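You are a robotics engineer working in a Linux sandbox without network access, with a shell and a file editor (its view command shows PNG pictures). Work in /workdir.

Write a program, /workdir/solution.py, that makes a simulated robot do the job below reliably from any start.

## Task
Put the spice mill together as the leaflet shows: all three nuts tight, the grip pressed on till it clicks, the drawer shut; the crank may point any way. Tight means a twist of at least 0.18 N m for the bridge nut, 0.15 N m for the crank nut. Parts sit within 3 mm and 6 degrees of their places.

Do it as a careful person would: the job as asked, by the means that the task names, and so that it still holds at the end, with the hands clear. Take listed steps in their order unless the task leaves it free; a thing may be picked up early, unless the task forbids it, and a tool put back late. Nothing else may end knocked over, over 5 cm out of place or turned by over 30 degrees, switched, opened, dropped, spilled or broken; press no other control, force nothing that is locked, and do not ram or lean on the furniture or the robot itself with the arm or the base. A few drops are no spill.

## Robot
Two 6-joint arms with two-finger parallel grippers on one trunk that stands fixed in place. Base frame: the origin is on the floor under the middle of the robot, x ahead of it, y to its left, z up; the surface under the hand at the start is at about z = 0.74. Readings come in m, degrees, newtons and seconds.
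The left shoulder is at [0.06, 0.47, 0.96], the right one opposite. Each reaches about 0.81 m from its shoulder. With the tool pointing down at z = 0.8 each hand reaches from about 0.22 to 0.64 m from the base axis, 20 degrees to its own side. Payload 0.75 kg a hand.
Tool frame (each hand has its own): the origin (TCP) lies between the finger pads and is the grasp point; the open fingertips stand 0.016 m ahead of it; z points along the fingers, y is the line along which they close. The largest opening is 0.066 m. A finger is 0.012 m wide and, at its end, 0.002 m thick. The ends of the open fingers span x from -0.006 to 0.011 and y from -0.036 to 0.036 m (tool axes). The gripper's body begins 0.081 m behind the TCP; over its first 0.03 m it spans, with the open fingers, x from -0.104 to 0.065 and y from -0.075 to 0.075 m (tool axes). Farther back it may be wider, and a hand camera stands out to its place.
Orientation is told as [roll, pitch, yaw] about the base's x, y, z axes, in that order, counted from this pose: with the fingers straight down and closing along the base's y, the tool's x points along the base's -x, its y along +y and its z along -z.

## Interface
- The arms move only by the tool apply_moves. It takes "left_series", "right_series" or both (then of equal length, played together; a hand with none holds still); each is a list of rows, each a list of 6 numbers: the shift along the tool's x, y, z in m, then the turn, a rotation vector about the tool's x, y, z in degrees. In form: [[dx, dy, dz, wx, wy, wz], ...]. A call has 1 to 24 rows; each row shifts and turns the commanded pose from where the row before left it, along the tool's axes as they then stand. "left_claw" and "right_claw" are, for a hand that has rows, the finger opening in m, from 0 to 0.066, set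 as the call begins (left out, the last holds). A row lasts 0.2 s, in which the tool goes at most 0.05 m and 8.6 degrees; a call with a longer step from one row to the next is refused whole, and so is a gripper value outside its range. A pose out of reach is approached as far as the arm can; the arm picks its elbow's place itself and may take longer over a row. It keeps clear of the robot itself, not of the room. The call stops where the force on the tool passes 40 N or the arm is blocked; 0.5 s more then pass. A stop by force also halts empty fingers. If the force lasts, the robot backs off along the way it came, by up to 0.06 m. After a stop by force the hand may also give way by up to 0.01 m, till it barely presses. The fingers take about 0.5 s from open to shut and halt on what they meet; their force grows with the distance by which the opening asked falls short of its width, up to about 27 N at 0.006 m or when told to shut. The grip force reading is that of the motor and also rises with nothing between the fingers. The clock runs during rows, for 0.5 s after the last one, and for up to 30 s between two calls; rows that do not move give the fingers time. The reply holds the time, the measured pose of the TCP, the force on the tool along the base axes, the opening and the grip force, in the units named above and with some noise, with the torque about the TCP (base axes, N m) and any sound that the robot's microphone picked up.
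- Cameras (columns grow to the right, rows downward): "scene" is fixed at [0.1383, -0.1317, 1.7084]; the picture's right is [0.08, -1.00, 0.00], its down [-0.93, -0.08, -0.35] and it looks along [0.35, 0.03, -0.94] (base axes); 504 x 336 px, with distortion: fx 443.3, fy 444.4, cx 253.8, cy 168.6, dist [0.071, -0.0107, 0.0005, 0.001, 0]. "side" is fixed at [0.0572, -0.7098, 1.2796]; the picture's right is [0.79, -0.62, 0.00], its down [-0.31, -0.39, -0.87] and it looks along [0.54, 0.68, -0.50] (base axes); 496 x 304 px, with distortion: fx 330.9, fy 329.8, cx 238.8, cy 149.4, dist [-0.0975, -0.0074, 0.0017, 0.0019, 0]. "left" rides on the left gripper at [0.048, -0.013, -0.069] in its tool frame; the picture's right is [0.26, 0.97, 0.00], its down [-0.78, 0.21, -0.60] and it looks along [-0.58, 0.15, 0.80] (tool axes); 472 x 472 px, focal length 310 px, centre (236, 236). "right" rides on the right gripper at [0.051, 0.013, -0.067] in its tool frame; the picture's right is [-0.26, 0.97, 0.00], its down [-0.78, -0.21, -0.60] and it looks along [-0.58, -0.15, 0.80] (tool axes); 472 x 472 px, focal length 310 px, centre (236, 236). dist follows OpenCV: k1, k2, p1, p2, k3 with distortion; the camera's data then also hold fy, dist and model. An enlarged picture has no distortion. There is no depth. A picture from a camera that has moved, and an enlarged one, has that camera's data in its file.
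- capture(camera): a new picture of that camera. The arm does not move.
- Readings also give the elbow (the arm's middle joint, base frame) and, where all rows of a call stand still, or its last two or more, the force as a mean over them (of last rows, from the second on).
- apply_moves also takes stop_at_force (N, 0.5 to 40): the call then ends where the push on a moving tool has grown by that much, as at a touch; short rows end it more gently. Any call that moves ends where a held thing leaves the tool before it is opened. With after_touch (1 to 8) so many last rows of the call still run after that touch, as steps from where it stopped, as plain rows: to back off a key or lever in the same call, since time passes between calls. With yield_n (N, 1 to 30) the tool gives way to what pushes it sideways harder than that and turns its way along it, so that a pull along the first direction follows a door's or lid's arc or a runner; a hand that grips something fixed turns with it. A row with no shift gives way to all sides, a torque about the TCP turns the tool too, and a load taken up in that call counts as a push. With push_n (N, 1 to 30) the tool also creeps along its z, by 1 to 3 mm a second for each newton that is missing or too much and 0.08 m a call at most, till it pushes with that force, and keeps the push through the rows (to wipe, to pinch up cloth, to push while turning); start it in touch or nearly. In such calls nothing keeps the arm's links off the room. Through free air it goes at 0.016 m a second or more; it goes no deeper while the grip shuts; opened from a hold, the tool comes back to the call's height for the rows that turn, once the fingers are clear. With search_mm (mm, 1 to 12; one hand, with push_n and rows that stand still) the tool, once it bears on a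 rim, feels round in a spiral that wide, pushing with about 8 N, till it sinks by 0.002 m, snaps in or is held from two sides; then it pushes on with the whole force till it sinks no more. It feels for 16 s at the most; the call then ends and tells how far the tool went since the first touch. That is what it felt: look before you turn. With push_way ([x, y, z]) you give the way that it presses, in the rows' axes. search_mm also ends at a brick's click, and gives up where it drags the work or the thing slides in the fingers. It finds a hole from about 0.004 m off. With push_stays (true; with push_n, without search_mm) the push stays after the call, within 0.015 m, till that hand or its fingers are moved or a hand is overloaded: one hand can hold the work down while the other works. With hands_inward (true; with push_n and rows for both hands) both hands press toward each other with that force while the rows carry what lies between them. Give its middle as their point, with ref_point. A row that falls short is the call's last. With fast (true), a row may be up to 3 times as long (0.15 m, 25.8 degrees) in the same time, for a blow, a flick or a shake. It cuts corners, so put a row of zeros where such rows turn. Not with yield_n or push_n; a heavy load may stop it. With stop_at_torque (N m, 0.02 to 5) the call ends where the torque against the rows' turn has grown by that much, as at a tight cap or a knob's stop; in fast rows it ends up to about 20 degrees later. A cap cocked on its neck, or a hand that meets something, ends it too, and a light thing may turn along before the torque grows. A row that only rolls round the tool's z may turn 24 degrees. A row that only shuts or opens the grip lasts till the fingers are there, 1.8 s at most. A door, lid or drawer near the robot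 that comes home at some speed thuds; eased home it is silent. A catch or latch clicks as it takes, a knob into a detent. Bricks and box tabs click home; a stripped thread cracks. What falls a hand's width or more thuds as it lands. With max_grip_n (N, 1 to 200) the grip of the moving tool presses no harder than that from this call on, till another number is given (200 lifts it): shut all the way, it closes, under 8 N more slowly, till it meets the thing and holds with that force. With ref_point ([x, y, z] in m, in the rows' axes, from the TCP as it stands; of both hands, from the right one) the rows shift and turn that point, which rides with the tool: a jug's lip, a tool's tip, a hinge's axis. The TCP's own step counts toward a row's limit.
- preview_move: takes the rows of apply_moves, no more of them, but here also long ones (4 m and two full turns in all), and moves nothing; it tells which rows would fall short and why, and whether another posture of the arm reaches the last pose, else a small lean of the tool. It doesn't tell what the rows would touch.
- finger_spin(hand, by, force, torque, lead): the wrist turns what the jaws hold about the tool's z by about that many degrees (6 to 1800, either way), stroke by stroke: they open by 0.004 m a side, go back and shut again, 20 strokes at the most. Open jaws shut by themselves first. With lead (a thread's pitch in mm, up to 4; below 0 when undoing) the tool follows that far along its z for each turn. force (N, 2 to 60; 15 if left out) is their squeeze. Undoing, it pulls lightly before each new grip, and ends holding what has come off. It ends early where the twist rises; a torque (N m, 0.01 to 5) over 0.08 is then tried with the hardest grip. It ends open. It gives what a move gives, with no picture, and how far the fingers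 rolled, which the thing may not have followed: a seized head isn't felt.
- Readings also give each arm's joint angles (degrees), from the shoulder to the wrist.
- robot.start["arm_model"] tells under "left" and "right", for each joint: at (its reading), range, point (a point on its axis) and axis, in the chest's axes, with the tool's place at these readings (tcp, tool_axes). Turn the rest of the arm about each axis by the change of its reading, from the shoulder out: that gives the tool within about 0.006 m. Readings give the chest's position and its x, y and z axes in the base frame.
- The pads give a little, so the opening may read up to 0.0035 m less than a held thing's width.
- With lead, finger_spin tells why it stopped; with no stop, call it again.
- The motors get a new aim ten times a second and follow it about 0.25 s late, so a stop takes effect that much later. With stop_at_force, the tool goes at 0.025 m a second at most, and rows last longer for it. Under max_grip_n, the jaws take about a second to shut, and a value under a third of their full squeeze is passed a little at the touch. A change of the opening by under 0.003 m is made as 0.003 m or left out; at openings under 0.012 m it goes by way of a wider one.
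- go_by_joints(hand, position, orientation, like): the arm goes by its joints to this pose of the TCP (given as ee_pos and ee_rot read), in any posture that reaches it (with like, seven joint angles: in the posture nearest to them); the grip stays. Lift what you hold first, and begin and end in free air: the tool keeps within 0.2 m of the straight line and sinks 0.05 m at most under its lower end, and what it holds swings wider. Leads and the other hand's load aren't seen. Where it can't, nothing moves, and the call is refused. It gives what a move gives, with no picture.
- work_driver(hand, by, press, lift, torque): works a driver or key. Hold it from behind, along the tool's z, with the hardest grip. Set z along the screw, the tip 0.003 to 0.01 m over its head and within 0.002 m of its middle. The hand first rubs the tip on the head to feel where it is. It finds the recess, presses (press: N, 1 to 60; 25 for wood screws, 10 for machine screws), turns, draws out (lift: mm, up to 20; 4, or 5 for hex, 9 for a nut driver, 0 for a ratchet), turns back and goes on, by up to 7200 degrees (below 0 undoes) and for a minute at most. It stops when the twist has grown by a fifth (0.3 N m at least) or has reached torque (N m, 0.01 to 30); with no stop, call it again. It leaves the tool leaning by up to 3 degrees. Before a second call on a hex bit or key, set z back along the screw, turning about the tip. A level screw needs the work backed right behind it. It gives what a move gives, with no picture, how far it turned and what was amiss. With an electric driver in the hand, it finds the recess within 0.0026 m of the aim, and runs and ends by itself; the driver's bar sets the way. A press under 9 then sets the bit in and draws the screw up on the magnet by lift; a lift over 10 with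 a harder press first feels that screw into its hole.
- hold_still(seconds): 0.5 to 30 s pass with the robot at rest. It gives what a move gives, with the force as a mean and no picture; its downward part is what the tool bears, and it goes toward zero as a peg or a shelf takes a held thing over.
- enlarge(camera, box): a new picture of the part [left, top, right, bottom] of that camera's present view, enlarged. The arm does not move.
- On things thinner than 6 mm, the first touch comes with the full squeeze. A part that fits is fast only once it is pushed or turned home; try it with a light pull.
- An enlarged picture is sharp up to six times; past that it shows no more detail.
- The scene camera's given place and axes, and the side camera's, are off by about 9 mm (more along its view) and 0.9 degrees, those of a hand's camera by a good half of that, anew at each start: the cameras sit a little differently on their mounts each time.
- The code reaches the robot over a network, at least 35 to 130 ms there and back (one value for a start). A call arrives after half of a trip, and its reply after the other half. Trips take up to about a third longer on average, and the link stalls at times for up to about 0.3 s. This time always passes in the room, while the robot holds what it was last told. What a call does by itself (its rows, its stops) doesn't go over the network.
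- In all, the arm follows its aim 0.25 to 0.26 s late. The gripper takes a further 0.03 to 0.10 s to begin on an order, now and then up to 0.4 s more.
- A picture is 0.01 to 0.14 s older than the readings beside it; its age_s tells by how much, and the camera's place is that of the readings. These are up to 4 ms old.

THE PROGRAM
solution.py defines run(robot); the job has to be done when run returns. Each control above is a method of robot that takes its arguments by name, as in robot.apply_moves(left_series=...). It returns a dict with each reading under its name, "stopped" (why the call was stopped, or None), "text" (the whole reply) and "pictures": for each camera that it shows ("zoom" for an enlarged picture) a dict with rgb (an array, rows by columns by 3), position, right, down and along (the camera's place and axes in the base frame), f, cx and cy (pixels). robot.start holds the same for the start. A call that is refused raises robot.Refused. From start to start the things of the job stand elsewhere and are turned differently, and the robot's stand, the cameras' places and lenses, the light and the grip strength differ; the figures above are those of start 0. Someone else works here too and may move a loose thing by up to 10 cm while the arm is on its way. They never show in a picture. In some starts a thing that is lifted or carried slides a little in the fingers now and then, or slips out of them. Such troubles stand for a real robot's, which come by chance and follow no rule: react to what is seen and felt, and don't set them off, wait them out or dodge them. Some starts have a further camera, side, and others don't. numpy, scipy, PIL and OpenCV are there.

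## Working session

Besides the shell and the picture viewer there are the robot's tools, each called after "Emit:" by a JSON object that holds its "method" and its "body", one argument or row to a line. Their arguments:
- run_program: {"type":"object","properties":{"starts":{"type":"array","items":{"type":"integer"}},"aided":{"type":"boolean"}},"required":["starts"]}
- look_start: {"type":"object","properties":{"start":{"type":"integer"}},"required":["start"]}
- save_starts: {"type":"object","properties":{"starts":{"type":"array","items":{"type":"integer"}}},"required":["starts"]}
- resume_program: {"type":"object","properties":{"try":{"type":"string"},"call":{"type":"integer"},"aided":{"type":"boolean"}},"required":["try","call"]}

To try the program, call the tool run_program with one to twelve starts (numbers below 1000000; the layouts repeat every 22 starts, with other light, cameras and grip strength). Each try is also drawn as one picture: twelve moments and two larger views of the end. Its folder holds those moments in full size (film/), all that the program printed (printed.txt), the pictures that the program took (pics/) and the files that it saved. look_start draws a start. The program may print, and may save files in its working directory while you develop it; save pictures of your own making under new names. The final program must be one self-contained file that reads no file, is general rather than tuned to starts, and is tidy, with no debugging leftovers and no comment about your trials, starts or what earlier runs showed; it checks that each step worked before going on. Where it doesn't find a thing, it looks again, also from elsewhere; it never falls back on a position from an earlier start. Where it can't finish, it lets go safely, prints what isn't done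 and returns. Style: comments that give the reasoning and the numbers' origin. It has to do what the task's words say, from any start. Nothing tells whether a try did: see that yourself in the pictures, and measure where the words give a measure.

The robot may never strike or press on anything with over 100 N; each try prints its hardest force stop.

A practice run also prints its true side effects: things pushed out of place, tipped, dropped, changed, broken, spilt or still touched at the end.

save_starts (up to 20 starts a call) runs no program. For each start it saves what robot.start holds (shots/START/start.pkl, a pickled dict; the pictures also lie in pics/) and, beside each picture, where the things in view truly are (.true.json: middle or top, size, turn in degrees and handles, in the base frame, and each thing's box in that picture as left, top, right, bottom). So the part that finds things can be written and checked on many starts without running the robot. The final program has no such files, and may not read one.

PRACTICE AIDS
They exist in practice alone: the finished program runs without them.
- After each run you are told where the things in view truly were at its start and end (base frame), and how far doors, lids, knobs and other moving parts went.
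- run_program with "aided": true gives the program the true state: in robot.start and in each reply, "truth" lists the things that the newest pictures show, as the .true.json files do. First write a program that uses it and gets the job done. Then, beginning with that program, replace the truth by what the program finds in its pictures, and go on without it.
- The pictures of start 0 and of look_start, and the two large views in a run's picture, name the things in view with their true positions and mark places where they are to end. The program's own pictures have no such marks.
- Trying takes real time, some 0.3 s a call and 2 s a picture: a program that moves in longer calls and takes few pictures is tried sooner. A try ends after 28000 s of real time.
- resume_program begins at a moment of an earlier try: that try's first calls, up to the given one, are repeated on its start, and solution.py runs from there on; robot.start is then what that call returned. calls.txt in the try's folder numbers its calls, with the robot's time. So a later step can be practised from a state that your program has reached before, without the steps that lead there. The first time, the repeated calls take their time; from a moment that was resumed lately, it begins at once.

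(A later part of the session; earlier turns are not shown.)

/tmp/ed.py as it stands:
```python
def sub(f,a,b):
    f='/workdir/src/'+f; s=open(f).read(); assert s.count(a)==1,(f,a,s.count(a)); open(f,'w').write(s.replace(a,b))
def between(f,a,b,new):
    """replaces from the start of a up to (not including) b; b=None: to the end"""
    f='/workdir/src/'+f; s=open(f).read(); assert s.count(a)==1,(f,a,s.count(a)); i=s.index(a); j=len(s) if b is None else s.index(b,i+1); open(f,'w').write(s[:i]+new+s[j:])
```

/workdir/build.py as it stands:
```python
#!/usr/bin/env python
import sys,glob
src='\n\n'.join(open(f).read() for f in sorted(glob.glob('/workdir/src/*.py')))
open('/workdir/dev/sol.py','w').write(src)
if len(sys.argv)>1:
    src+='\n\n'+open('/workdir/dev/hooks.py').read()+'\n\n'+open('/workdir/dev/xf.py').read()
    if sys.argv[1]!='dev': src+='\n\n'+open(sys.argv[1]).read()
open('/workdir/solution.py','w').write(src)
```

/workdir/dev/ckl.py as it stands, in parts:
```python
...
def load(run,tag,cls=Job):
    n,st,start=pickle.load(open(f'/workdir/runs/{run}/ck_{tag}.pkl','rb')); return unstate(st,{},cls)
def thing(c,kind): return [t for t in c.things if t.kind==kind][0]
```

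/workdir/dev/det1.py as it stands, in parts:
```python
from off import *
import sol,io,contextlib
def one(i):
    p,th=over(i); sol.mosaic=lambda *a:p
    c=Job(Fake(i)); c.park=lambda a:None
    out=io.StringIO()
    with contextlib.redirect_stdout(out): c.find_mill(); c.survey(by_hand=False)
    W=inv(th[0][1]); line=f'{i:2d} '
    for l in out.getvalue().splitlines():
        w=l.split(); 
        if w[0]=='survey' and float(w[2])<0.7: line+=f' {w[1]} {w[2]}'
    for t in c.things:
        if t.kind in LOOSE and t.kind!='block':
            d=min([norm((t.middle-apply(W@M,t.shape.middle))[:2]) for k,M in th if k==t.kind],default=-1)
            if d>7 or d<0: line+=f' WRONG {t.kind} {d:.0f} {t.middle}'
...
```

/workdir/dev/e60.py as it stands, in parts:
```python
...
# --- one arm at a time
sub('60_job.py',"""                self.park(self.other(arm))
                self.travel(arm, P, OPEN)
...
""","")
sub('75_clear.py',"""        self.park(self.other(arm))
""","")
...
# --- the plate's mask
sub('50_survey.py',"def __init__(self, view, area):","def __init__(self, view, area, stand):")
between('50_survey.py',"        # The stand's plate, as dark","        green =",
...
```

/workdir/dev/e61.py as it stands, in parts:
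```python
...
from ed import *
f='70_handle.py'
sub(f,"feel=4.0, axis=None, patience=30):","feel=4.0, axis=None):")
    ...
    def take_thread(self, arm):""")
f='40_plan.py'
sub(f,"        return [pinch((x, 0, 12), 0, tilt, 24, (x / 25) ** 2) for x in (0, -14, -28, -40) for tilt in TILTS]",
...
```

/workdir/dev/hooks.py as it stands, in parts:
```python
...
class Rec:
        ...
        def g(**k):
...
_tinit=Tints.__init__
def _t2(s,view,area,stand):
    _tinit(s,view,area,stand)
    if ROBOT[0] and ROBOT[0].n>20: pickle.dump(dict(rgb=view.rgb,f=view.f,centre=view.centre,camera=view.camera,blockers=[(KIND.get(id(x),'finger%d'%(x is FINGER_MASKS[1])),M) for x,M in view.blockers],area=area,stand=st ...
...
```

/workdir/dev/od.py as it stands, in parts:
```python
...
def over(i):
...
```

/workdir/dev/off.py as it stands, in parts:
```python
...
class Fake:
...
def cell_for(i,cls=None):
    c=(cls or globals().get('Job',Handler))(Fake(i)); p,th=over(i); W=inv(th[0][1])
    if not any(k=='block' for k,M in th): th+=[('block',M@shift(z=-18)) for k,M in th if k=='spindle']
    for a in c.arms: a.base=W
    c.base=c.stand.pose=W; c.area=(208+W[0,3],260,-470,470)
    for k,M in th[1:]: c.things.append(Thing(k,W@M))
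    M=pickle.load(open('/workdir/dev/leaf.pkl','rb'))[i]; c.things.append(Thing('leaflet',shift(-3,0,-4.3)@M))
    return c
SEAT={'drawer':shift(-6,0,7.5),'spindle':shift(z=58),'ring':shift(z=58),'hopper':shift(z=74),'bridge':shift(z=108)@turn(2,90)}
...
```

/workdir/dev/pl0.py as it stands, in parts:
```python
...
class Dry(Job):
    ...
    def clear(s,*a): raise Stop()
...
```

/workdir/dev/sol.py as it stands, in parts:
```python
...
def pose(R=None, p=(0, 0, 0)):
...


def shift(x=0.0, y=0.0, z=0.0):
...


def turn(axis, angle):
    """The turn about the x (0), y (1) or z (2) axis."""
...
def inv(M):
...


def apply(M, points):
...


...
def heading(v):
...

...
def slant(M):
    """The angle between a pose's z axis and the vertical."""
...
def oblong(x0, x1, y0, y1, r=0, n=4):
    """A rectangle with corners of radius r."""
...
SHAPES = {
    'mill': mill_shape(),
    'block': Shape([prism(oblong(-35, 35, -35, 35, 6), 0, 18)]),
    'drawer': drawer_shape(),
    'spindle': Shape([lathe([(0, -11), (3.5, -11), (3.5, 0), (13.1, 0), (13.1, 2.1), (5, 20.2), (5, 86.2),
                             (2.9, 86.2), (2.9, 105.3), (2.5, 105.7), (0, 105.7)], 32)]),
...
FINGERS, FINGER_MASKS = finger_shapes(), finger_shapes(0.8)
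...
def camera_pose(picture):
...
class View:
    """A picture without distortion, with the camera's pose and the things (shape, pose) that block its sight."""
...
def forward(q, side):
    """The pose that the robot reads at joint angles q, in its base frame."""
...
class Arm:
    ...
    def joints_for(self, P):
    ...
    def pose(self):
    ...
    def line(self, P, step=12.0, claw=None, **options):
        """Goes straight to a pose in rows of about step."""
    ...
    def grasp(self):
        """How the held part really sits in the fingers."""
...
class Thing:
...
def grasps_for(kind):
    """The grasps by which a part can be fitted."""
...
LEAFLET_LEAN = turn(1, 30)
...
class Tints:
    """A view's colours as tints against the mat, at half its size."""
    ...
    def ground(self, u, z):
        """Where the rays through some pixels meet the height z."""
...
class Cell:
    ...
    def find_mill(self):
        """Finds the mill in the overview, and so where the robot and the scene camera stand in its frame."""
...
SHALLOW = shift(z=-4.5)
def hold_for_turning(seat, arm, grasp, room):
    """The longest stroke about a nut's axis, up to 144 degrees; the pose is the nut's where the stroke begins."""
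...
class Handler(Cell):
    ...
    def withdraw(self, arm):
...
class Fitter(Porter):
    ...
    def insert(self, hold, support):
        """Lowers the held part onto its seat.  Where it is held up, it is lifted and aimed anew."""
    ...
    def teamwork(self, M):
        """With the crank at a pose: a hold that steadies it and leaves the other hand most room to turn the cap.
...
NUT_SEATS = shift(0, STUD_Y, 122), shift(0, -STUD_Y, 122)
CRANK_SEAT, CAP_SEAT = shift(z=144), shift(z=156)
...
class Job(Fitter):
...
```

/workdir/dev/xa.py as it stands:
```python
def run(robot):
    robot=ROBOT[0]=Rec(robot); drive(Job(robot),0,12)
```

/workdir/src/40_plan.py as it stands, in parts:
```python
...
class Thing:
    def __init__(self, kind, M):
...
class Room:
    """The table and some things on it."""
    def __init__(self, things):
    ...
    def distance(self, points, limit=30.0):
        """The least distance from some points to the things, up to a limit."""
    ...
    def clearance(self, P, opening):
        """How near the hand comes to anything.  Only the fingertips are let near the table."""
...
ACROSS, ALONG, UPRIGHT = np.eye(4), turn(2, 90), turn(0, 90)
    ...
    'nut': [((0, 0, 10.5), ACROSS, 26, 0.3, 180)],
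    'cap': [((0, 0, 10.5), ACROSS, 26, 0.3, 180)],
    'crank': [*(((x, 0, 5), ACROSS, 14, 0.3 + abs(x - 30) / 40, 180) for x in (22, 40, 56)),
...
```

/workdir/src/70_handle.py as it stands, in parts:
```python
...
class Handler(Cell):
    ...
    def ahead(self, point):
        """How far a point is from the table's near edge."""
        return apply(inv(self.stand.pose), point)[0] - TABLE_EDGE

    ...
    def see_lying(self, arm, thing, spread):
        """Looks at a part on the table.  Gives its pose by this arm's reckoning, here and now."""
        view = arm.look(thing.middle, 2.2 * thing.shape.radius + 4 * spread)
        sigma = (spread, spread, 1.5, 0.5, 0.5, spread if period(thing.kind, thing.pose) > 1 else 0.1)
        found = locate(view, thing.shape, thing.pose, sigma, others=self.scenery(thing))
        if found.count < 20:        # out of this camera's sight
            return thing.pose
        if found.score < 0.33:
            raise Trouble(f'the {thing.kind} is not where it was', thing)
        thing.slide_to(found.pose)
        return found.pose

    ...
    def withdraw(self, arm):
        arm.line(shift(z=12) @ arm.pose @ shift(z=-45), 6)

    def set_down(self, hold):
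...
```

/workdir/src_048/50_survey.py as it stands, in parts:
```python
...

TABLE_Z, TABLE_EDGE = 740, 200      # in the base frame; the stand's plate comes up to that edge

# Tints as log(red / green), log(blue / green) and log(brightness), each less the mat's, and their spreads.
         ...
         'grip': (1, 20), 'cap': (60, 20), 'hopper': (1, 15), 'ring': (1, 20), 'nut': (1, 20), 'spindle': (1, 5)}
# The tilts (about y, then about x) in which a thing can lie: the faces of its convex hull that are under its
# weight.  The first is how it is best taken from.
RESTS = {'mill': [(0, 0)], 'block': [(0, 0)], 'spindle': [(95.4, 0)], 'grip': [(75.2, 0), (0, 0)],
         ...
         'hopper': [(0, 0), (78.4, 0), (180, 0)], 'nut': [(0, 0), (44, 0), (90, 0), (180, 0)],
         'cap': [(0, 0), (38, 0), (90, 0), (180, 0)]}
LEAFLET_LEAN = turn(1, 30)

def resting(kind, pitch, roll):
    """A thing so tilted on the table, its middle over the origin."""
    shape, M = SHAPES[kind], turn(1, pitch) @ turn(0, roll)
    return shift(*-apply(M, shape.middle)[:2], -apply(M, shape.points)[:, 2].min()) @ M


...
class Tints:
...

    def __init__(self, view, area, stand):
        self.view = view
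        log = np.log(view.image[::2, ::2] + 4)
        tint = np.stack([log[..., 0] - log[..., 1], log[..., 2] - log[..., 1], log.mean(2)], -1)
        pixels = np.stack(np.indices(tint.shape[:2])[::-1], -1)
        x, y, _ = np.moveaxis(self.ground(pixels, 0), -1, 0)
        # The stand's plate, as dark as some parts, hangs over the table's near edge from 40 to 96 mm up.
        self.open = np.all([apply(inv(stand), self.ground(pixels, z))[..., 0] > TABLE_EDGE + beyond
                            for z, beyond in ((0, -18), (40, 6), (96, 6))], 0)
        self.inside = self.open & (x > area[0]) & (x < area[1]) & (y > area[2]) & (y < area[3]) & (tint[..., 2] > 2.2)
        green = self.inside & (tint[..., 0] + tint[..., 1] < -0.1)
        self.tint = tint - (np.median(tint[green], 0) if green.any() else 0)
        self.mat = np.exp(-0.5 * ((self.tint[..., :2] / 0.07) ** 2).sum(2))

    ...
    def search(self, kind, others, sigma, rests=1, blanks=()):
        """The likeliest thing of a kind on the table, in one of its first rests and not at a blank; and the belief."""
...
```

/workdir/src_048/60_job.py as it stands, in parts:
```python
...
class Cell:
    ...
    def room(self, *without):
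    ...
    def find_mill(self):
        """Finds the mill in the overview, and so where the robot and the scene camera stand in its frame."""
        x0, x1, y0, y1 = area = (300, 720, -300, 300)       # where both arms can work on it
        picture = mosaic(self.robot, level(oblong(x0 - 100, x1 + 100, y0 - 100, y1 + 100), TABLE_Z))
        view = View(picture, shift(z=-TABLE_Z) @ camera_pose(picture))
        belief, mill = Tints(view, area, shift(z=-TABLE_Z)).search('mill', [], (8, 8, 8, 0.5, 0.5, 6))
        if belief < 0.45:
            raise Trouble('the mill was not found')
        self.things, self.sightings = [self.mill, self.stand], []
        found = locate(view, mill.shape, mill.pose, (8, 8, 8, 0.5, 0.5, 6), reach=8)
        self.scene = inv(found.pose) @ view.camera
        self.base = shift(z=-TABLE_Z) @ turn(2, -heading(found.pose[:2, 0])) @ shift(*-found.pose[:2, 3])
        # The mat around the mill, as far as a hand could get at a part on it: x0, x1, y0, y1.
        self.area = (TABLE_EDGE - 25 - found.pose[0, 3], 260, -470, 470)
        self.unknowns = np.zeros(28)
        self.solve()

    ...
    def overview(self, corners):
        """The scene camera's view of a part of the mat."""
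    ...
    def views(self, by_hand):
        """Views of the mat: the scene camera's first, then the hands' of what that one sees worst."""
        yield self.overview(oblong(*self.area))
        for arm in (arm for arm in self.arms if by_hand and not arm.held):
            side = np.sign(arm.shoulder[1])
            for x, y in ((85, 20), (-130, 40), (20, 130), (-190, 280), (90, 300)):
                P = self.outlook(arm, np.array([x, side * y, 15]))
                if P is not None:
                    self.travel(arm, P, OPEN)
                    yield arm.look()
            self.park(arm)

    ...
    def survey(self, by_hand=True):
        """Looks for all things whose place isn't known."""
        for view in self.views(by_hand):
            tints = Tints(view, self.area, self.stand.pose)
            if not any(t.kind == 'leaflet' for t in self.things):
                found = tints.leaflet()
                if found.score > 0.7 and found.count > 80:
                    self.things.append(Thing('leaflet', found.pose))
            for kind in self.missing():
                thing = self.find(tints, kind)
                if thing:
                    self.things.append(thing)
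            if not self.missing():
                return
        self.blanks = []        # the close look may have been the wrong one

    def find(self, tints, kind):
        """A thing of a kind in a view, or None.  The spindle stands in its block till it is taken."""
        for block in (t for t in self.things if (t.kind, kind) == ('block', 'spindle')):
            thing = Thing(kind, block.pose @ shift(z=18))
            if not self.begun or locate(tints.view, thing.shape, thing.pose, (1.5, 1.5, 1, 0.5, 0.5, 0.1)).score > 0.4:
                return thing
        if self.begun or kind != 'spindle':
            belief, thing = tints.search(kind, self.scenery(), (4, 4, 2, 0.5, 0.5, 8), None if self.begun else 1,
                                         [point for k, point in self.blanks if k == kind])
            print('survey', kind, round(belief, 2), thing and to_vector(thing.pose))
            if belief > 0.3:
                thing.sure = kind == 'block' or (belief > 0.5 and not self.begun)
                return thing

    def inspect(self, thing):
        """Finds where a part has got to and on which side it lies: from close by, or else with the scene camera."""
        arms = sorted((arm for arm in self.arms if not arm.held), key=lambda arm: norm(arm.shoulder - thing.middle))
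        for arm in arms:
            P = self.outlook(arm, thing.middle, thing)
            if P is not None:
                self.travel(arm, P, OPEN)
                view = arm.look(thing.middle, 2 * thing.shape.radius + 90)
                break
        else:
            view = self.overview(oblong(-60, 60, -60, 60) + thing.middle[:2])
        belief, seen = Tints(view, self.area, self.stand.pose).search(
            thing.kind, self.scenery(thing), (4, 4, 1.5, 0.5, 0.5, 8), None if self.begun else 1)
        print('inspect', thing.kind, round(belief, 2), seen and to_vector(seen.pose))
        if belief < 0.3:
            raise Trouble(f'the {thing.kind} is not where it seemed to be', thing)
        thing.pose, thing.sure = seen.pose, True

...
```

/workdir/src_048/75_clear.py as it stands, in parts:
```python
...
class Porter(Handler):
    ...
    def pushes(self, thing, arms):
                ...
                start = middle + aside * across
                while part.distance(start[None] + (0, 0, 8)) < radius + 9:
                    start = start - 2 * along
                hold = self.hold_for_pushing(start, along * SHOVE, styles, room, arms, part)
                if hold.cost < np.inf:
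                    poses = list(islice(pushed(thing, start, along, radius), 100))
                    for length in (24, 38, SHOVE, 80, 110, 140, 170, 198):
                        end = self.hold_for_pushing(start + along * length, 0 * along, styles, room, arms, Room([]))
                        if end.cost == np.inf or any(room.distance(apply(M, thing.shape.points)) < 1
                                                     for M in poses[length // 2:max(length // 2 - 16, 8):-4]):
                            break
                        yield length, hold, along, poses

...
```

```bash
cd /workdir; ./build.py; cat > dev/mat0.py <<'E'
from off import *
for i in range(20):
    p,th=over(i); W=th[0][1]
    v=View(p,shift(z=-740)@camera_pose(p)); t=Tints(v,(200,900,-900,900),shift(z=-740))
    m=cv2.morphologyEx(np.uint8(t.mat>0.5),cv2.MORPH_OPEN,np.ones((5,5)))
    u=np.argwhere(m)[:,::-1]; g=t.ground(u.astype(float),0)
    al=t.ground(np.argwhere(t.tint[...,2]>-9)[:,::-1].astype(float),0)
    print(i,'mill',W[:2,3],'mat x',g[:,0].min().round(),g[:,0].max().round(),'y',g[:,1].min().round(),g[:,1].max().round(),' pic y',al[:,1].min().round(),al[:,1].max().round(), 'parts y',min(M[1,3] for k,M in th).round(),max(M[1,3] for k,M in th).round())
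E
python dev/mat0.py
```

```text
0 mill [ 484.9  -120.15] mat x 222.0 886.0 y -577.0 534.0  pic y -577.0 580.0 parts y -332.0 182.0
1 mill [483.41  29.35] mat x 213.0 905.0 y -428.0 672.0  pic y -530.0 674.0 parts y -256.0 295.0
2 mill [585.31 -70.06] mat x 289.0 998.0 y -542.0 827.0  pic y -661.0 831.0 parts y -415.0 274.0
3 mill [ 585.   -121.65] mat x 274.0 973.0 y -577.0 739.0  pic y -598.0 743.0 parts y -442.0 297.0
4 mill [584.56 -19.2 ] mat x 309.0 1012.0 y -487.0 828.0  pic y -674.0 886.0 parts y -322.0 367.0
5 mill [537.59  29.03] mat x 228.0 922.0 y -427.0 848.0  pic y -536.0 849.0 parts y -247.0 341.0
6 mill [435.64  27.88] mat x 181.0 844.0 y -440.0 821.0  pic y -719.0 885.0 parts y -310.0 424.0
7 mill [535.7   27.02] mat x 224.0 919.0 y -418.0 689.0  pic y -896.0 747.0 parts y -227.0 334.0
8 mill [585.64 -19.35] mat x 297.0 1010.0 y -470.0 655.0  pic y -820.0 687.0 parts y -334.0 285.0
9 mill [536.77  80.33] mat x 265.0 966.0 y -404.0 564.0  pic y -726.0 573.0 parts y -204.0 400.0
10 mill [586.37 -19.73] mat x 291.0 999.0 y -479.0 704.0  pic y -854.0 708.0 parts y -303.0 329.0
11 mill [536.93 -68.98] mat x 251.0 888.0 y -543.0 544.0  pic y -629.0 545.0 parts y -424.0 223.0
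12 mill [534.08  29.31] mat x 249.0 962.0 y -415.0 624.0  pic y -716.0 640.0 parts y -345.0 361.0
13 mill [ 536.72 -122.61] mat x 232.0 940.0 y -552.0 732.0  pic y -605.0 756.0 parts y -482.0 302.0
14 mill [485.33  78.85] mat x 185.0 890.0 y -369.0 755.0  pic y -555.0 758.0 parts y -243.0 441.0
15 mill [587.11 -19.59] mat x 293.0 992.0 y -454.0 643.0  pic y -628.0 646.0 parts y -355.0 336.0
16 mill [532.35  30.98] mat x 235.0 937.0 y -439.0 671.0  pic y -829.0 709.0 parts y -289.0 306.0
17 mill [488.06  78.5 ] mat x 207.0 809.0 y -368.0 690.0  pic y -606.0 705.0 parts y -317.0 449.0
18 mill [583.07 -16.48] mat x 303.0 1019.0 y -486.0 491.0  pic y -648.0 492.0 parts y -347.0 300.0
19 mill [437.89  30.68] mat x 201.0 856.0 y -452.0 594.0  pic y -737.0 598.0 parts y -368.0 418.0
```

```bash
cd /workdir; cat > dev/mat1.py <<'E'
from off import *
import sol
for i in range(20):
    p,th=over(i); sol.mosaic=lambda *a:p
    c=Job(Fake(i)); c.park=lambda a:None; c.find_mill()
    v=View(p,c.scene); t=Tints(v,(-250,260,-400,400),shift(-1500))
    m=cv2.morphologyEx(np.uint8(t.mat>0.5),cv2.MORPH_OPEN,np.ones((5,5)))
    g=t.ground(np.argwhere(m)[:,::-1].astype(float),0)
    W=inv(th[0][1])
    near=[g[abs(g[:,1]-y)<20,0].min().round() for y in (-350,-200,0,200,350)]
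    right=[g[abs(g[:,0]-x)<20,1].min().round() for x in (-200,0,200)]
    P=np.array([apply(W@M,SHAPES[k].middle) for k,M in th[1:]])
    print(i,'mill',th[0][1][:2,3].round(),'near',np.array(near),'right',np.array(right),'left',g[:,1].max().round(),'parts',P[:,:2].min(0).round(),P[:,:2].max(0).round(),flush=True)
E
python dev/mat1.py; python -c "
import json;t=json.load(open('/workdir/shots/2/pics/000_scene.true.json'));t=t['things'] if isinstance(t,dict) else t
for x in t: print(x['name'],x.get('centre') or x.get('top'),x.get('size'))"
```

```text
0 mill [ 485. -120.] near [-288. -289. -289. -289. -290.] right [-403. -416. -428.] left 663.0 parts [-195. -212.] [119. 308.]
1 mill [483.  29.] near [-254. -219. -270. -266. -259.] right [-460. -458. -458.] left 643.0 parts [-251. -285.] [146. 266.]
2 mill [585. -70.] near [-289. -289. -289. -290. -290.] right [-460. -460. -447.] left 904.0 parts [-171. -323.] [ 82. 344.]
3 mill [ 585. -122.] near [-289. -289. -289. -289. -289.] right [-460. -434. -408.] left 860.0 parts [-220. -320.] [ 11. 408.]
4 mill [585. -19.] near [-288. -288. -289. -289. -290.] right [-460. -460. -459.] left 849.0 parts [-188. -303.] [112. 386.]
5 mill [538.  29.] near [-205. -289. -289. -289. -289.] right [-348. -460. -460.] left 832.0 parts [-211. -276.] [159. 312.]
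6 mill [436.  28.] near [-254. -254. -254. -254. -254.] right [-460. -460. -460.] left 813.0 parts [-225. -304.] [168. 396.]
7 mill [536.  27.] near [-290. -290. -290. -290. -290.] right [-460. -459. -459.] left 656.0 parts [-213. -270.] [ 76. 307.]
8 mill [586. -19.] near [-288. -289. -289. -289. -290.] right [-458. -458. -457.] left 651.0 parts [-195. -315.] [ 14. 304.]
9 mill [537.  80.] near [-288. -288. -289. -289. -289.] right [-460. -460. -460.] left 511.0 parts [-269. -273.] [-30. 320.]
10 mill [586. -20.] near [-289. -289. -289. -289. -289.] right [-460. -459. -459.] left 719.0 parts [-249. -265.] [ 76. 349.]
11 mill [537. -69.] near [-289. -289. -289. -289. -289.] right [-460. -460. -460.] left 633.0 parts [-244. -355.] [ 70. 301.]
12 mill [534.  29.] near [-288. -288. -286. -290. -290.] right [-459. -458. -458.] left 571.0 parts [-253. -374.] [129. 332.]
13 mill [ 537. -123.] near [-288. -289. -289. -290. -290.] right [-460. -459. -446.] left 818.0 parts [-197. -328.] [ 92. 425.]
14 mill [485.  79.] near [-288. -289. -289. -289. -289.] right [-459. -459. -431.] left 661.0 parts [-228. -322.] [143. 362.]
15 mill [587. -20.] near [-288. -288. -289. -289. -289.] right [-459. -459. -383.] left 633.0 parts [-204. -335.] [ 30. 356.]
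16 mill [532.  31.] near [-289. -289. -289. -289. -289.] right [-460. -460. -460.] left 651.0 parts [-198. -322.] [119. 275.]
17 mill [488.  78.] near [-288. -288. -288. -289. -289.] right [-459. -459. -458.] left 600.0 parts [-253. -395.] [101. 371.]
18 mill [583. -16.] near [-289. -289. -289. -289. -289.] right [-460. -460. -460.] left 507.0 parts [-242. -331.] [ 53. 316.]
19 mill [438.  31.] near [-243. -243. -242. -243. -243.] right [-459. -459. -460.] left 583.0 parts [-168. -403.] [ 92. 387.]
spice drawer [0.43, 0.13, 0.756] [0.058, 0.089, 0.032]
burr spindle [0.65, 0.093, 0.805] [0.026, 0.026, 0.117]
ring burr [0.428, 0.034, 0.753] [0.042, 0.042, 0.026]
copper hopper [0.532, 0.274, 0.757] [0.068, 0.068, 0.034]
mill bridge [0.584, -0.367, 0.747] [0.12, 0.024, 0.014]
mill crank [0.445, -0.393, 0.752] [0.09, 0.022, 0.025]
bridge nut [0.414, -0.096, 0.748] [0.026, 0.026, 0.016]
bridge nut [0.667, -0.165, 0.748] [0.026, 0.026, 0.016]
crank nut [0.45, -0.025, 0.749] [0.025, 0.025, 0.018]
crank grip [0.478, -0.208, 0.752] [0.027, 0.027, 0.033]
```

```bash
cd /workdir; cp -r src src_049; grep -n "TABLE_EDGE\|self.area\|\.area" src/*.py dev/off.py dev/hooks.py dev/xf.py; cat > dev/e62.py <<'E'
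import sys; sys.path.insert(0,'/workdir/dev')
from ed import *
sub('50_survey.py','''TABLE_Z, TABLE_EDGE = 740, 200      # in the base frame; the stand's plate comes up to that edge
''','''TABLE_Z, PLATE_EDGE = 740, 200      # in the base frame: the table's top, and how far the stand's plate reaches
# The mill is screwed to the table.  In its frame the mat (x0, x1, y0, y1) ends at a wooden rim in front and on
# the right; the other two bounds are as far as a hand could get at a part.
MAT = -288, 260, -457, 520
''')
sub('50_survey.py','''# The tilts (about y, then about x) in which a thing can lie: the faces of its convex hull that are under its
# weight.  The first is how it is best taken from.''','''# The turns (about y, x and z) in which a thing can lie: the faces of its convex hull that are under its weight.
# The first is how it is best taken from.  On its side, the star-shaped cap may have rolled to any angle.''')
sub('50_survey.py',"""         'cap': [(0, 0), (38, 0), (90, 0), (180, 0)]}""","""         'cap': [(0, 0), (180, 0), *product((90, 38), [0], (0, 15, 30, 45))]}""")
sub('50_survey.py','''def resting(kind, pitch, roll):''','''def resting(kind, pitch, roll, spin=0):''')
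sub('50_survey.py','''turn(1, pitch) @ turn(0, roll)
''','''turn(1, pitch) @ turn(0, roll) @ turn(2, spin)
''')
sub('50_survey.py','''    def __init__(self, view, area, stand):''','''    def __init__(self, view, stand, area=MAT):''')
between('50_survey.py','''        # The stand's plate, as dark as''','''        green = ''','''        # Left out are the rim, which has the colour of several parts, and the stand's plate, which is as dark as
        # others and hangs over the table from 40 to 96 mm up.
        self.open = np.all([apply(inv(stand), self.ground(pixels, z))[..., 0] > PLATE_EDGE + beyond
                            for z, beyond in ((0, -18), (40, 6), (96, 6))], 0) & (x > area[0]) & (y > area[2])
        self.inside = self.open & (x < area[1]) & (y < area[3]) & (tint[..., 2] > 2.2)
''')
sub('60_job.py','Tints(view, area, shift(z=-TABLE_Z))','Tints(view, shift(z=-TABLE_Z), area)')
between('60_job.py','''        # The mat around the mill, as far''','''        self.unknowns = np.zeros(28)''','')
sub('60_job.py','self.overview(oblong(*self.area))','self.overview(oblong(*MAT))')
sub('60_job.py','tints = Tints(view, self.area, self.stand.pose)','tints = Tints(view, self.stand.pose)')
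sub('60_job.py','Tints(view, self.area, self.stand.pose).search(','Tints(view, self.stand.pose).search(')
sub('60_job.py',"(belief > 0.5 and not self.begun)","(belief > 0.6 and not self.begun)")
sub('70_handle.py','''        """How far a point is from the table's near edge."""
        return apply(inv(self.stand.pose), point)[0] - TABLE_EDGE''','''        """How far a point is from the table's near edge, or from the stand's plate where that hangs over it."""
        return min(point[0] - MAT[0], apply(inv(self.stand.pose), point)[0] - PLATE_EDGE)''')
sub('70_handle.py','''        if found.score < 0.33:
''','''        # A part that is found at the same place time and again may only lie a little unlike its rests.
        if found.score < (0.33 if self.setbacks < 5 else 0.15):
''')
sub('70_handle.py','''        arm.line(shift(z=12) @ arm.pose @ shift(z=-45), 6)
''','''        """Takes open fingers off a part: back along themselves, or upward where the other hand is in that way."""
        other = Room([t for t in self.things if t.kind == 'hand'])
        ways = [shift(z=12) @ arm.pose @ shift(z=-45),
                *(shift(*apply(turn(2, a), (18, 0, 40))) @ arm.pose for a in range(0, 360, 45))]
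        arm.line(max(ways, key=lambda P: min(other.clearance(P, arm.width), 20)), 6)
''')
sub('75_clear.py','''                        if end.cost == np.inf or any(room.distance(apply(M, thing.shape.points)) < 1
                                                     for M in poses[length // 2:max(length // 2 - 16, 8):-4]):
                            break''','''                        if (end.cost == np.inf or self.ahead(middle + along * length) < min(self.ahead(middle), 60)
                                or any(room.distance(apply(M, thing.shape.points)) < 1
                                       for M in poses[length // 2:max(length // 2 - 16, 8):-4])):
                            break''')
sub('40_plan.py',"""    'cap': [((0, 0, 10.5), ACROSS, 26, 0.3, 180)],""","""    'cap': [((0, 0, 10.5), turn(2, a), 26, 0.3, 180) for a in (0, 30)],""")
E
python dev/e62.py; cat dev/ed.py; sed -i 's/def _t2(s,view,area,stand):/def _t2(s,view,stand,area=MAT):/; s/_tinit(s,view,area,stand)/_tinit(s,view,stand,area)/' dev/hooks.py; sed -n '/^class Tints/,/def ground/p' src/50_survey.py; sed -n '/def find_mill/,/def solve/p' src/60_job.py; ./build.py; grep -n "RESTS" src/*.py | cut -c1-170
```

```text
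src/50_survey.py:5:TABLE_Z, TABLE_EDGE = 740, 200      # in the base frame; the stand's plate comes up to that edge
src/50_survey.py:83:        self.open = np.all([apply(inv(stand), self.ground(pixels, z))[..., 0] > TABLE_EDGE + beyond
src/60_job.py:49:        self.area = (TABLE_EDGE - 25 - found.pose[0, 3], 260, -470, 470)
src/60_job.py:133:        yield self.overview(oblong(*self.area))
src/60_job.py:153:            tints = Tints(view, self.area, self.stand.pose)
src/60_job.py:191:        belief, seen = Tints(view, self.area, self.stand.pose).search(
src/70_handle.py:134:        return apply(inv(self.stand.pose), point)[0] - TABLE_EDGE
dev/off.py:8:    c.base=c.stand.pose=W; c.area=(208+W[0,3],260,-470,470)
def sub(f,a,b):
    f='/workdir/src/'+f; s=open(f).read(); assert s.count(a)==1,(f,a,s.count(a)); open(f,'w').write(s.replace(a,b))
def between(f,a,b,new):
    """replaces from the start of a up to (not including) b; b=None: to the end"""
    f='/workdir/src/'+f; s=open(f).read(); assert s.count(a)==1,(f,a,s.count(a)); i=s.index(a); j=len(s) if b is None else s.index(b,i+1); open(f,'w').write(s[:i]+new+s[j:])
class Tints:
    """A view's colours as tints against the mat, at half its size."""

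    def __init__(self, view, stand, area=MAT):
        self.view = view
        log = np.log(view.image[::2, ::2] + 4)
        tint = np.stack([log[..., 0] - log[..., 1], log[..., 2] - log[..., 1], log.mean(2)], -1)
        pixels = np.stack(np.indices(tint.shape[:2])[::-1], -1)
        x, y, _ = np.moveaxis(self.ground(pixels, 0), -1, 0)
        # Left out are the rim, which has the colour of several parts, and the stand's plate, which is as dark as
        # others and hangs over the table from 40 to 96 mm up.
        self.open = np.all([apply(inv(stand), self.ground(pixels, z))[..., 0] > PLATE_EDGE + beyond
                            for z, beyond in ((0, -18), (40, 6), (96, 6))], 0) & (x > area[0]) & (y > area[2])
        self.inside = self.open & (x < area[1]) & (y < area[3]) & (tint[..., 2] > 2.2)
        green = self.inside & (tint[..., 0] + tint[..., 1] < -0.1)
        self.tint = tint - (np.median(tint[green], 0) if green.any() else 0)
        self.mat = np.exp(-0.5 * ((self.tint[..., :2] / 0.07) ** 2).sum(2))

    def ground(self, u, z):
    def find_mill(self):
        """Finds the mill in the overview, and so where the robot and the scene camera stand in its frame."""
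        x0, x1, y0, y1 = area = (300, 720, -300, 300)       # where both arms can work on it
        picture = mosaic(self.robot, level(oblong(x0 - 100, x1 + 100, y0 - 100, y1 + 100), TABLE_Z))
        view = View(picture, shift(z=-TABLE_Z) @ camera_pose(picture))
        belief, mill = Tints(view, shift(z=-TABLE_Z), area).search('mill', [], (8, 8, 8, 0.5, 0.5, 6))
        if belief < 0.45:
            raise Trouble('the mill was not found')
        self.things, self.sightings = [self.mill, self.stand], []
        found = locate(view, mill.shape, mill.pose, (8, 8, 8, 0.5, 0.5, 6), reach=8)
        self.scene = inv(found.pose) @ view.camera
        self.base = shift(z=-TABLE_Z) @ turn(2, -heading(found.pose[:2, 0])) @ shift(*-found.pose[:2, 3])
        self.unknowns = np.zeros(28)
        self.solve()

    def solve(self):
src/50_survey.py:22:RESTS = {'mill': [(0, 0)], 'block': [(0, 0)], 'spindle': [(95.4, 0)], 'grip': [(75.2, 0), (0, 0)],
src/50_survey.py:138:        for rest in (resting(kind, *tilts) for tilts in RESTS[kind][:rests]):
src/70_handle.py:66:    poses = [resting(kind, *RESTS[kind][0]) @ turn(2, spin) @ grasp.pose for spin in spins(kind)]
src/70_handle.py:118:            for M in self.free_places(thing, RESTS[kind][0], takes[0].arm, leaves[0].arm):
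src/70_handle.py:271:        thing.sure = seen and abs(slant(hold.pose) - RESTS[thing.kind][0][0]) < 1
src/75_clear.py:38:            pitch = RESTS[kind][0][0]
src/75_clear.py:52:            return effort(take) + max(125 - slant(take.grasp.pose), 0) / 10 * (RESTS[thing.kind][0][0] == 0)
```

```bash
cd /workdir; cat dev/sh0.py; cat > dev/cap0.py <<'E'
from off import *
import time
def tv(f):
    d=pickle.load(open(f,'rb')); v=View.__new__(View)
    p=dict(rgb=d['rgb'],f=d['f'],cx=d['centre'][0],cy=d['centre'][1])
    v=View(p,d['camera'],[(FINGER_MASKS[int(k[-1])] if k.startswith('finger') else SHAPES[k],M) for k,M in d['blockers']]); v.centre=d['centre']
    return v,d['stand']
if __name__=='__main__':
  for f in ['049_start30/t0991','049_start30/t1037','049_start30/t1041','049_start30/t1070','049_start30/t1218']:
    v,st=tv(f'/workdir/runs/{f}.pkl'); t0=time.time()
    b,t=Tints(v,st).search('cap',[(SHAPES['mill'],np.eye(4)),(SHAPES['cap'],CAP_SEAT)][:1],(4,4,1.5,.5,.5,8),None)
    print(f,round(b,2),t.middle,slant(t.pose).round(),t.pose[2,:3],round(time.time()-t0,1))
  for f in ['049_start45/t0971']:
    v,st=tv(f'/workdir/runs/{f}.pkl'); t0=time.time()
    b,t=Tints(v,st).search('grip',[(SHAPES['mill'],np.eye(4)),(SHAPES['block'],shift(0,137.6)@turn(2,21.4)),(SHAPES['leaflet'],shift(150,-120)@LEAFLET_LEAN)],(4,4,1.5,.5,.5,8),None)
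    print(f,round(b,2),t.middle,slant(t.pose).round(),round(time.time()-t0,1))
E
python dev/cap0.py; python dev/det1.py
```

```text
import glob,pickle,sys
from sol import *
np.set_printoptions(precision=1,suppress=True,linewidth=200)
def load(f):
    d=pickle.load(open(f,'rb'))
    v=View.__new__(View)
    pic=dict(rgb=d['rgb'],f=d['f'],cx=d['centre'][0]+0.5,cy=d['centre'][1]+0.5)
    v=View(pic,d['camera'],[(FINGER_MASKS[int(k[-1])],M) for k,M in d['blockers']])
    assert abs(v.centre-d['centre']).max()<1e-6,(v.centre,d['centre'])
    return d,v
for run in sys.argv[1:]:
  for f in sorted(glob.glob(f'/workdir/runs/{run}/v*.pkl')):
    kind=f.split('_')[-1][:-4]
    if kind=='mill': continue
    d=pickle.load(open(f,'rb'))
    if tuple(d['sigma'])!=(2,0.7,2,2,5,2): continue
    d,v=load(f)
    oth=[(SHAPES[k],M) for k,M in d['others']]
    pads=d['frame']; E=d['expected']; sh=SHAPES[kind]
    a=locate(v,sh,E,d['sigma'],pads,oth)
    g=[pads@turn(1,x)@inv(pads)@E for x in range(-36,37,4)]
    b=locate(v,sh,E,(5,1,5,2,25,2),pads,oth,g,keep=3)
    dd=to_vector(inv(pads)@b.pose@inv(a.pose)@pads)
    print(run[-2:],f[-18:-4].split('/')[-1],f'{a.score:.2f} {b.score:.2f} n{a.count}',to_vector(inv(pads)@a.pose@inv(E)@pads),dd,'<<<' if b.score>a.score+0.03 else '')
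049_start30/t0991 0.7 [-138.3  -348.88   13.07] 90.0 [-1.  0.  0.] 0.9
049_start30/t1037 0.7 [ 89.79 189.22  13.07] 90.0 [-1.  0.  0.] 3.4
049_start30/t1041 0.57 [ 92.52 186.    12.69] 90.0 [-0.97  0.26  0.  ] 0.9
049_start30/t1070 0.56 [ 92.84 186.17  12.69] 90.0 [-0.97  0.26  0.  ] 1.1
049_start30/t1218 0.57 [ 92.3  186.27  12.69] 90.0 [-0.97  0.26  0.  ] 1.1
049_start45/t0971 0.41 [ 15.95 509.75  11.96] 75.0 0.5
 1  grip 0.51 WRONG grip 530 [ 14.62 510.23  11.96] missing []
 0  missing []
 2  bridge 0.67 missing []
 3  missing []
 5  missing []
 4  missing []
 6  crank 0.56 missing []
 7  hopper 0.47 missing []
 9  missing []
 8  crank 0.69 missing []
11  missing []
10  missing []
12  missing []
13  missing []
14  missing []
15  missing []
16  missing []
17  ring 0.66 missing []
18  missing []
19  missing []
```

```bash
cd /workdir; python - <<'E'
import sys; sys.path.insert(0,'/workdir/dev')
from ed import *
sub('50_survey.py','MAT = -288, 260, -457, 520','MAT = -288, 260, -457, 470')
sub('50_survey.py','the other two bounds are as far as a hand could get at a part.','beyond the other two bounds there are only things that have nothing to do with the job.')
E
./build.py; cat > dev/sep0.py <<'E'
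"""dry run of the hands' parting after the cap"""
from pl0 import *
def sep(i):
    c=cell_for(i,Job); c.setbacks=0
    for t in c.things:
        if t.kind in SEAT: t.pose=SEAT[t.kind]; t.loose=False
    for t,M in zip([t for t in c.things if t.kind=='nut'],NUT_SEATS): t.pose=M; t.loose=False
    teams=sorted([c.teamwork(CRANK_SEAT@turn(2,a)) for a in range(105,256,15)],key=lambda t:t.cost)
    out=f'{i:2d}'
    for team in teams[:4]:
        if team.cost==np.inf: continue
        c.things=[t for t in c.things if t.kind not in('crank','cap','hand')]
        holder,turner=team.arm,c.other(team.arm)
        c.things+=[Thing('crank',team.pose),Thing('hand',team.pose@team.grasp.pose)]
        hold=min((hold_for_turning(CAP_SEAT,turner,g,c.room()) for g in grasps_for('cap')),key=lambda h:h.cost+h.grasp.cost)
        c.things+=[Thing('cap',CAP_SEAT)]
        log=[]; hand=Room([c.things[-2]]); rest=c.room(c.things[-2])
        def play(readings,claw=None,**k):
            for M in readings:
                turner.reading=M; log.append((hand.clearance(turner.pose,turner.width),rest.clearance(turner.pose,turner.width)))
            return True
        turner.play=play; turner.width=42; turner.held=None
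        turner.reading=forward(turner.joints_for(hold.pose@hold.grasp.pose@SHALLOW),turner.side); turner.reply={turner.side+'_joint angles':[90]*7}
        c0=hand.clearance(turner.pose,42)
        c.withdraw(turner); a=min(l[0] for l in log); r=min(l[1] for l in log); e=log[-1][0]; n=len(log)
        c.clear(turner); b=min(l[0] for l in log[n:]); r2=min(l[1] for l in log[n:])
        out+=f' | {heading(team.pose[:2,0]):4.0f}{holder.side[0]} {c0:2.0f} {a:2.0f} {e:2.0f} {b:2.0f} ({r:.0f},{r2:.0f})'
    print(out,flush=True)
from multiprocessing import Pool
Pool(2).map(sep,[0,1,2,3,4,5,6,9,11,13,14,17],1)
E
time python dev/sep0.py
```

```text
 0 |  150l 28 28 28 28 (8,28) |  165l 28 28 28 28 (8,28) |  135l 28 28 28 28 (8,28) |  120l 25 28 28 28 (8,28)
 1 |  180r  4  9 28 28 (6,28) | -165r  4 10 28 28 (6,28) | -150r  4  9 28 28 (6,28) |  165r  6 12 27 28 (6,28)
 2 |  165l 25 28 28 28 (8,28) |  150l 28 28 28 28 (8,28) |  120l 28 28 28 28 (8,28) |  135l 28 28 28 28 (8,28)
 3 |  150l 28 28 28 28 (8,28) |  120l 28 28 28 28 (8,28) |  135l 28 28 28 28 (8,28)
 4 |  120l 28 28 28 28 (8,28) |  150l 28 28 28 28 (8,28) |  135l 28 28 28 28 (8,28) |  165l 26 28 28 28 (8,28)
 5 |  180r  5 10 28 28 (8,28) | -165r  4  9 28 28 (8,28) | -150r  5 11 28 28 (8,28) | -120r 12 13 24 27 (8,28)
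 9 | -165r  4  9 28 28 (6,28) | -150r  4  9 28 28 (6,28) |  180r  4  9 28 28 (6,28) | -120r 16 14 22 27 (8,28)
 6 |  180r  4  9 28 28 (6,28) | -165r  4  9 28 28 (6,28) | -150r  4  9 28 28 (6,28) |  165r  8 13 28 28 (6,28)
11 |  165l 28 28 28 28 (8,28) |  150l 28 28 28 28 (8,28) |  180l 28 28 28 28 (8,28) |  120l 28 28 28 28 (8,28)
13 |  150l 28 28 28 28 (8,28) |  165l 28 28 28 28 (8,28) |  135l 28 28 28 28 (8,28) |  120l 28 28 28 28 (8,28)
14 | -165r  4  9 28 28 (6,28) | -150r 15 20 24 28 (6,28) |  180r  5 10 28 28 (6,28) | -135r 17 14 22 28 (8,28)
17 | -165r  4  9 28 28 (6,28) | -150r  5 10 28 28 (6,28) |  180r  5 10 28 28 (6,28) | -135r 17 14 22 28 (8,28)
real	1m13.294s
user	2m17.944s
sys	0m0.068s
```

```bash
cd /workdir; ./build.py dev/xa.py
```

```text
(no output)
```

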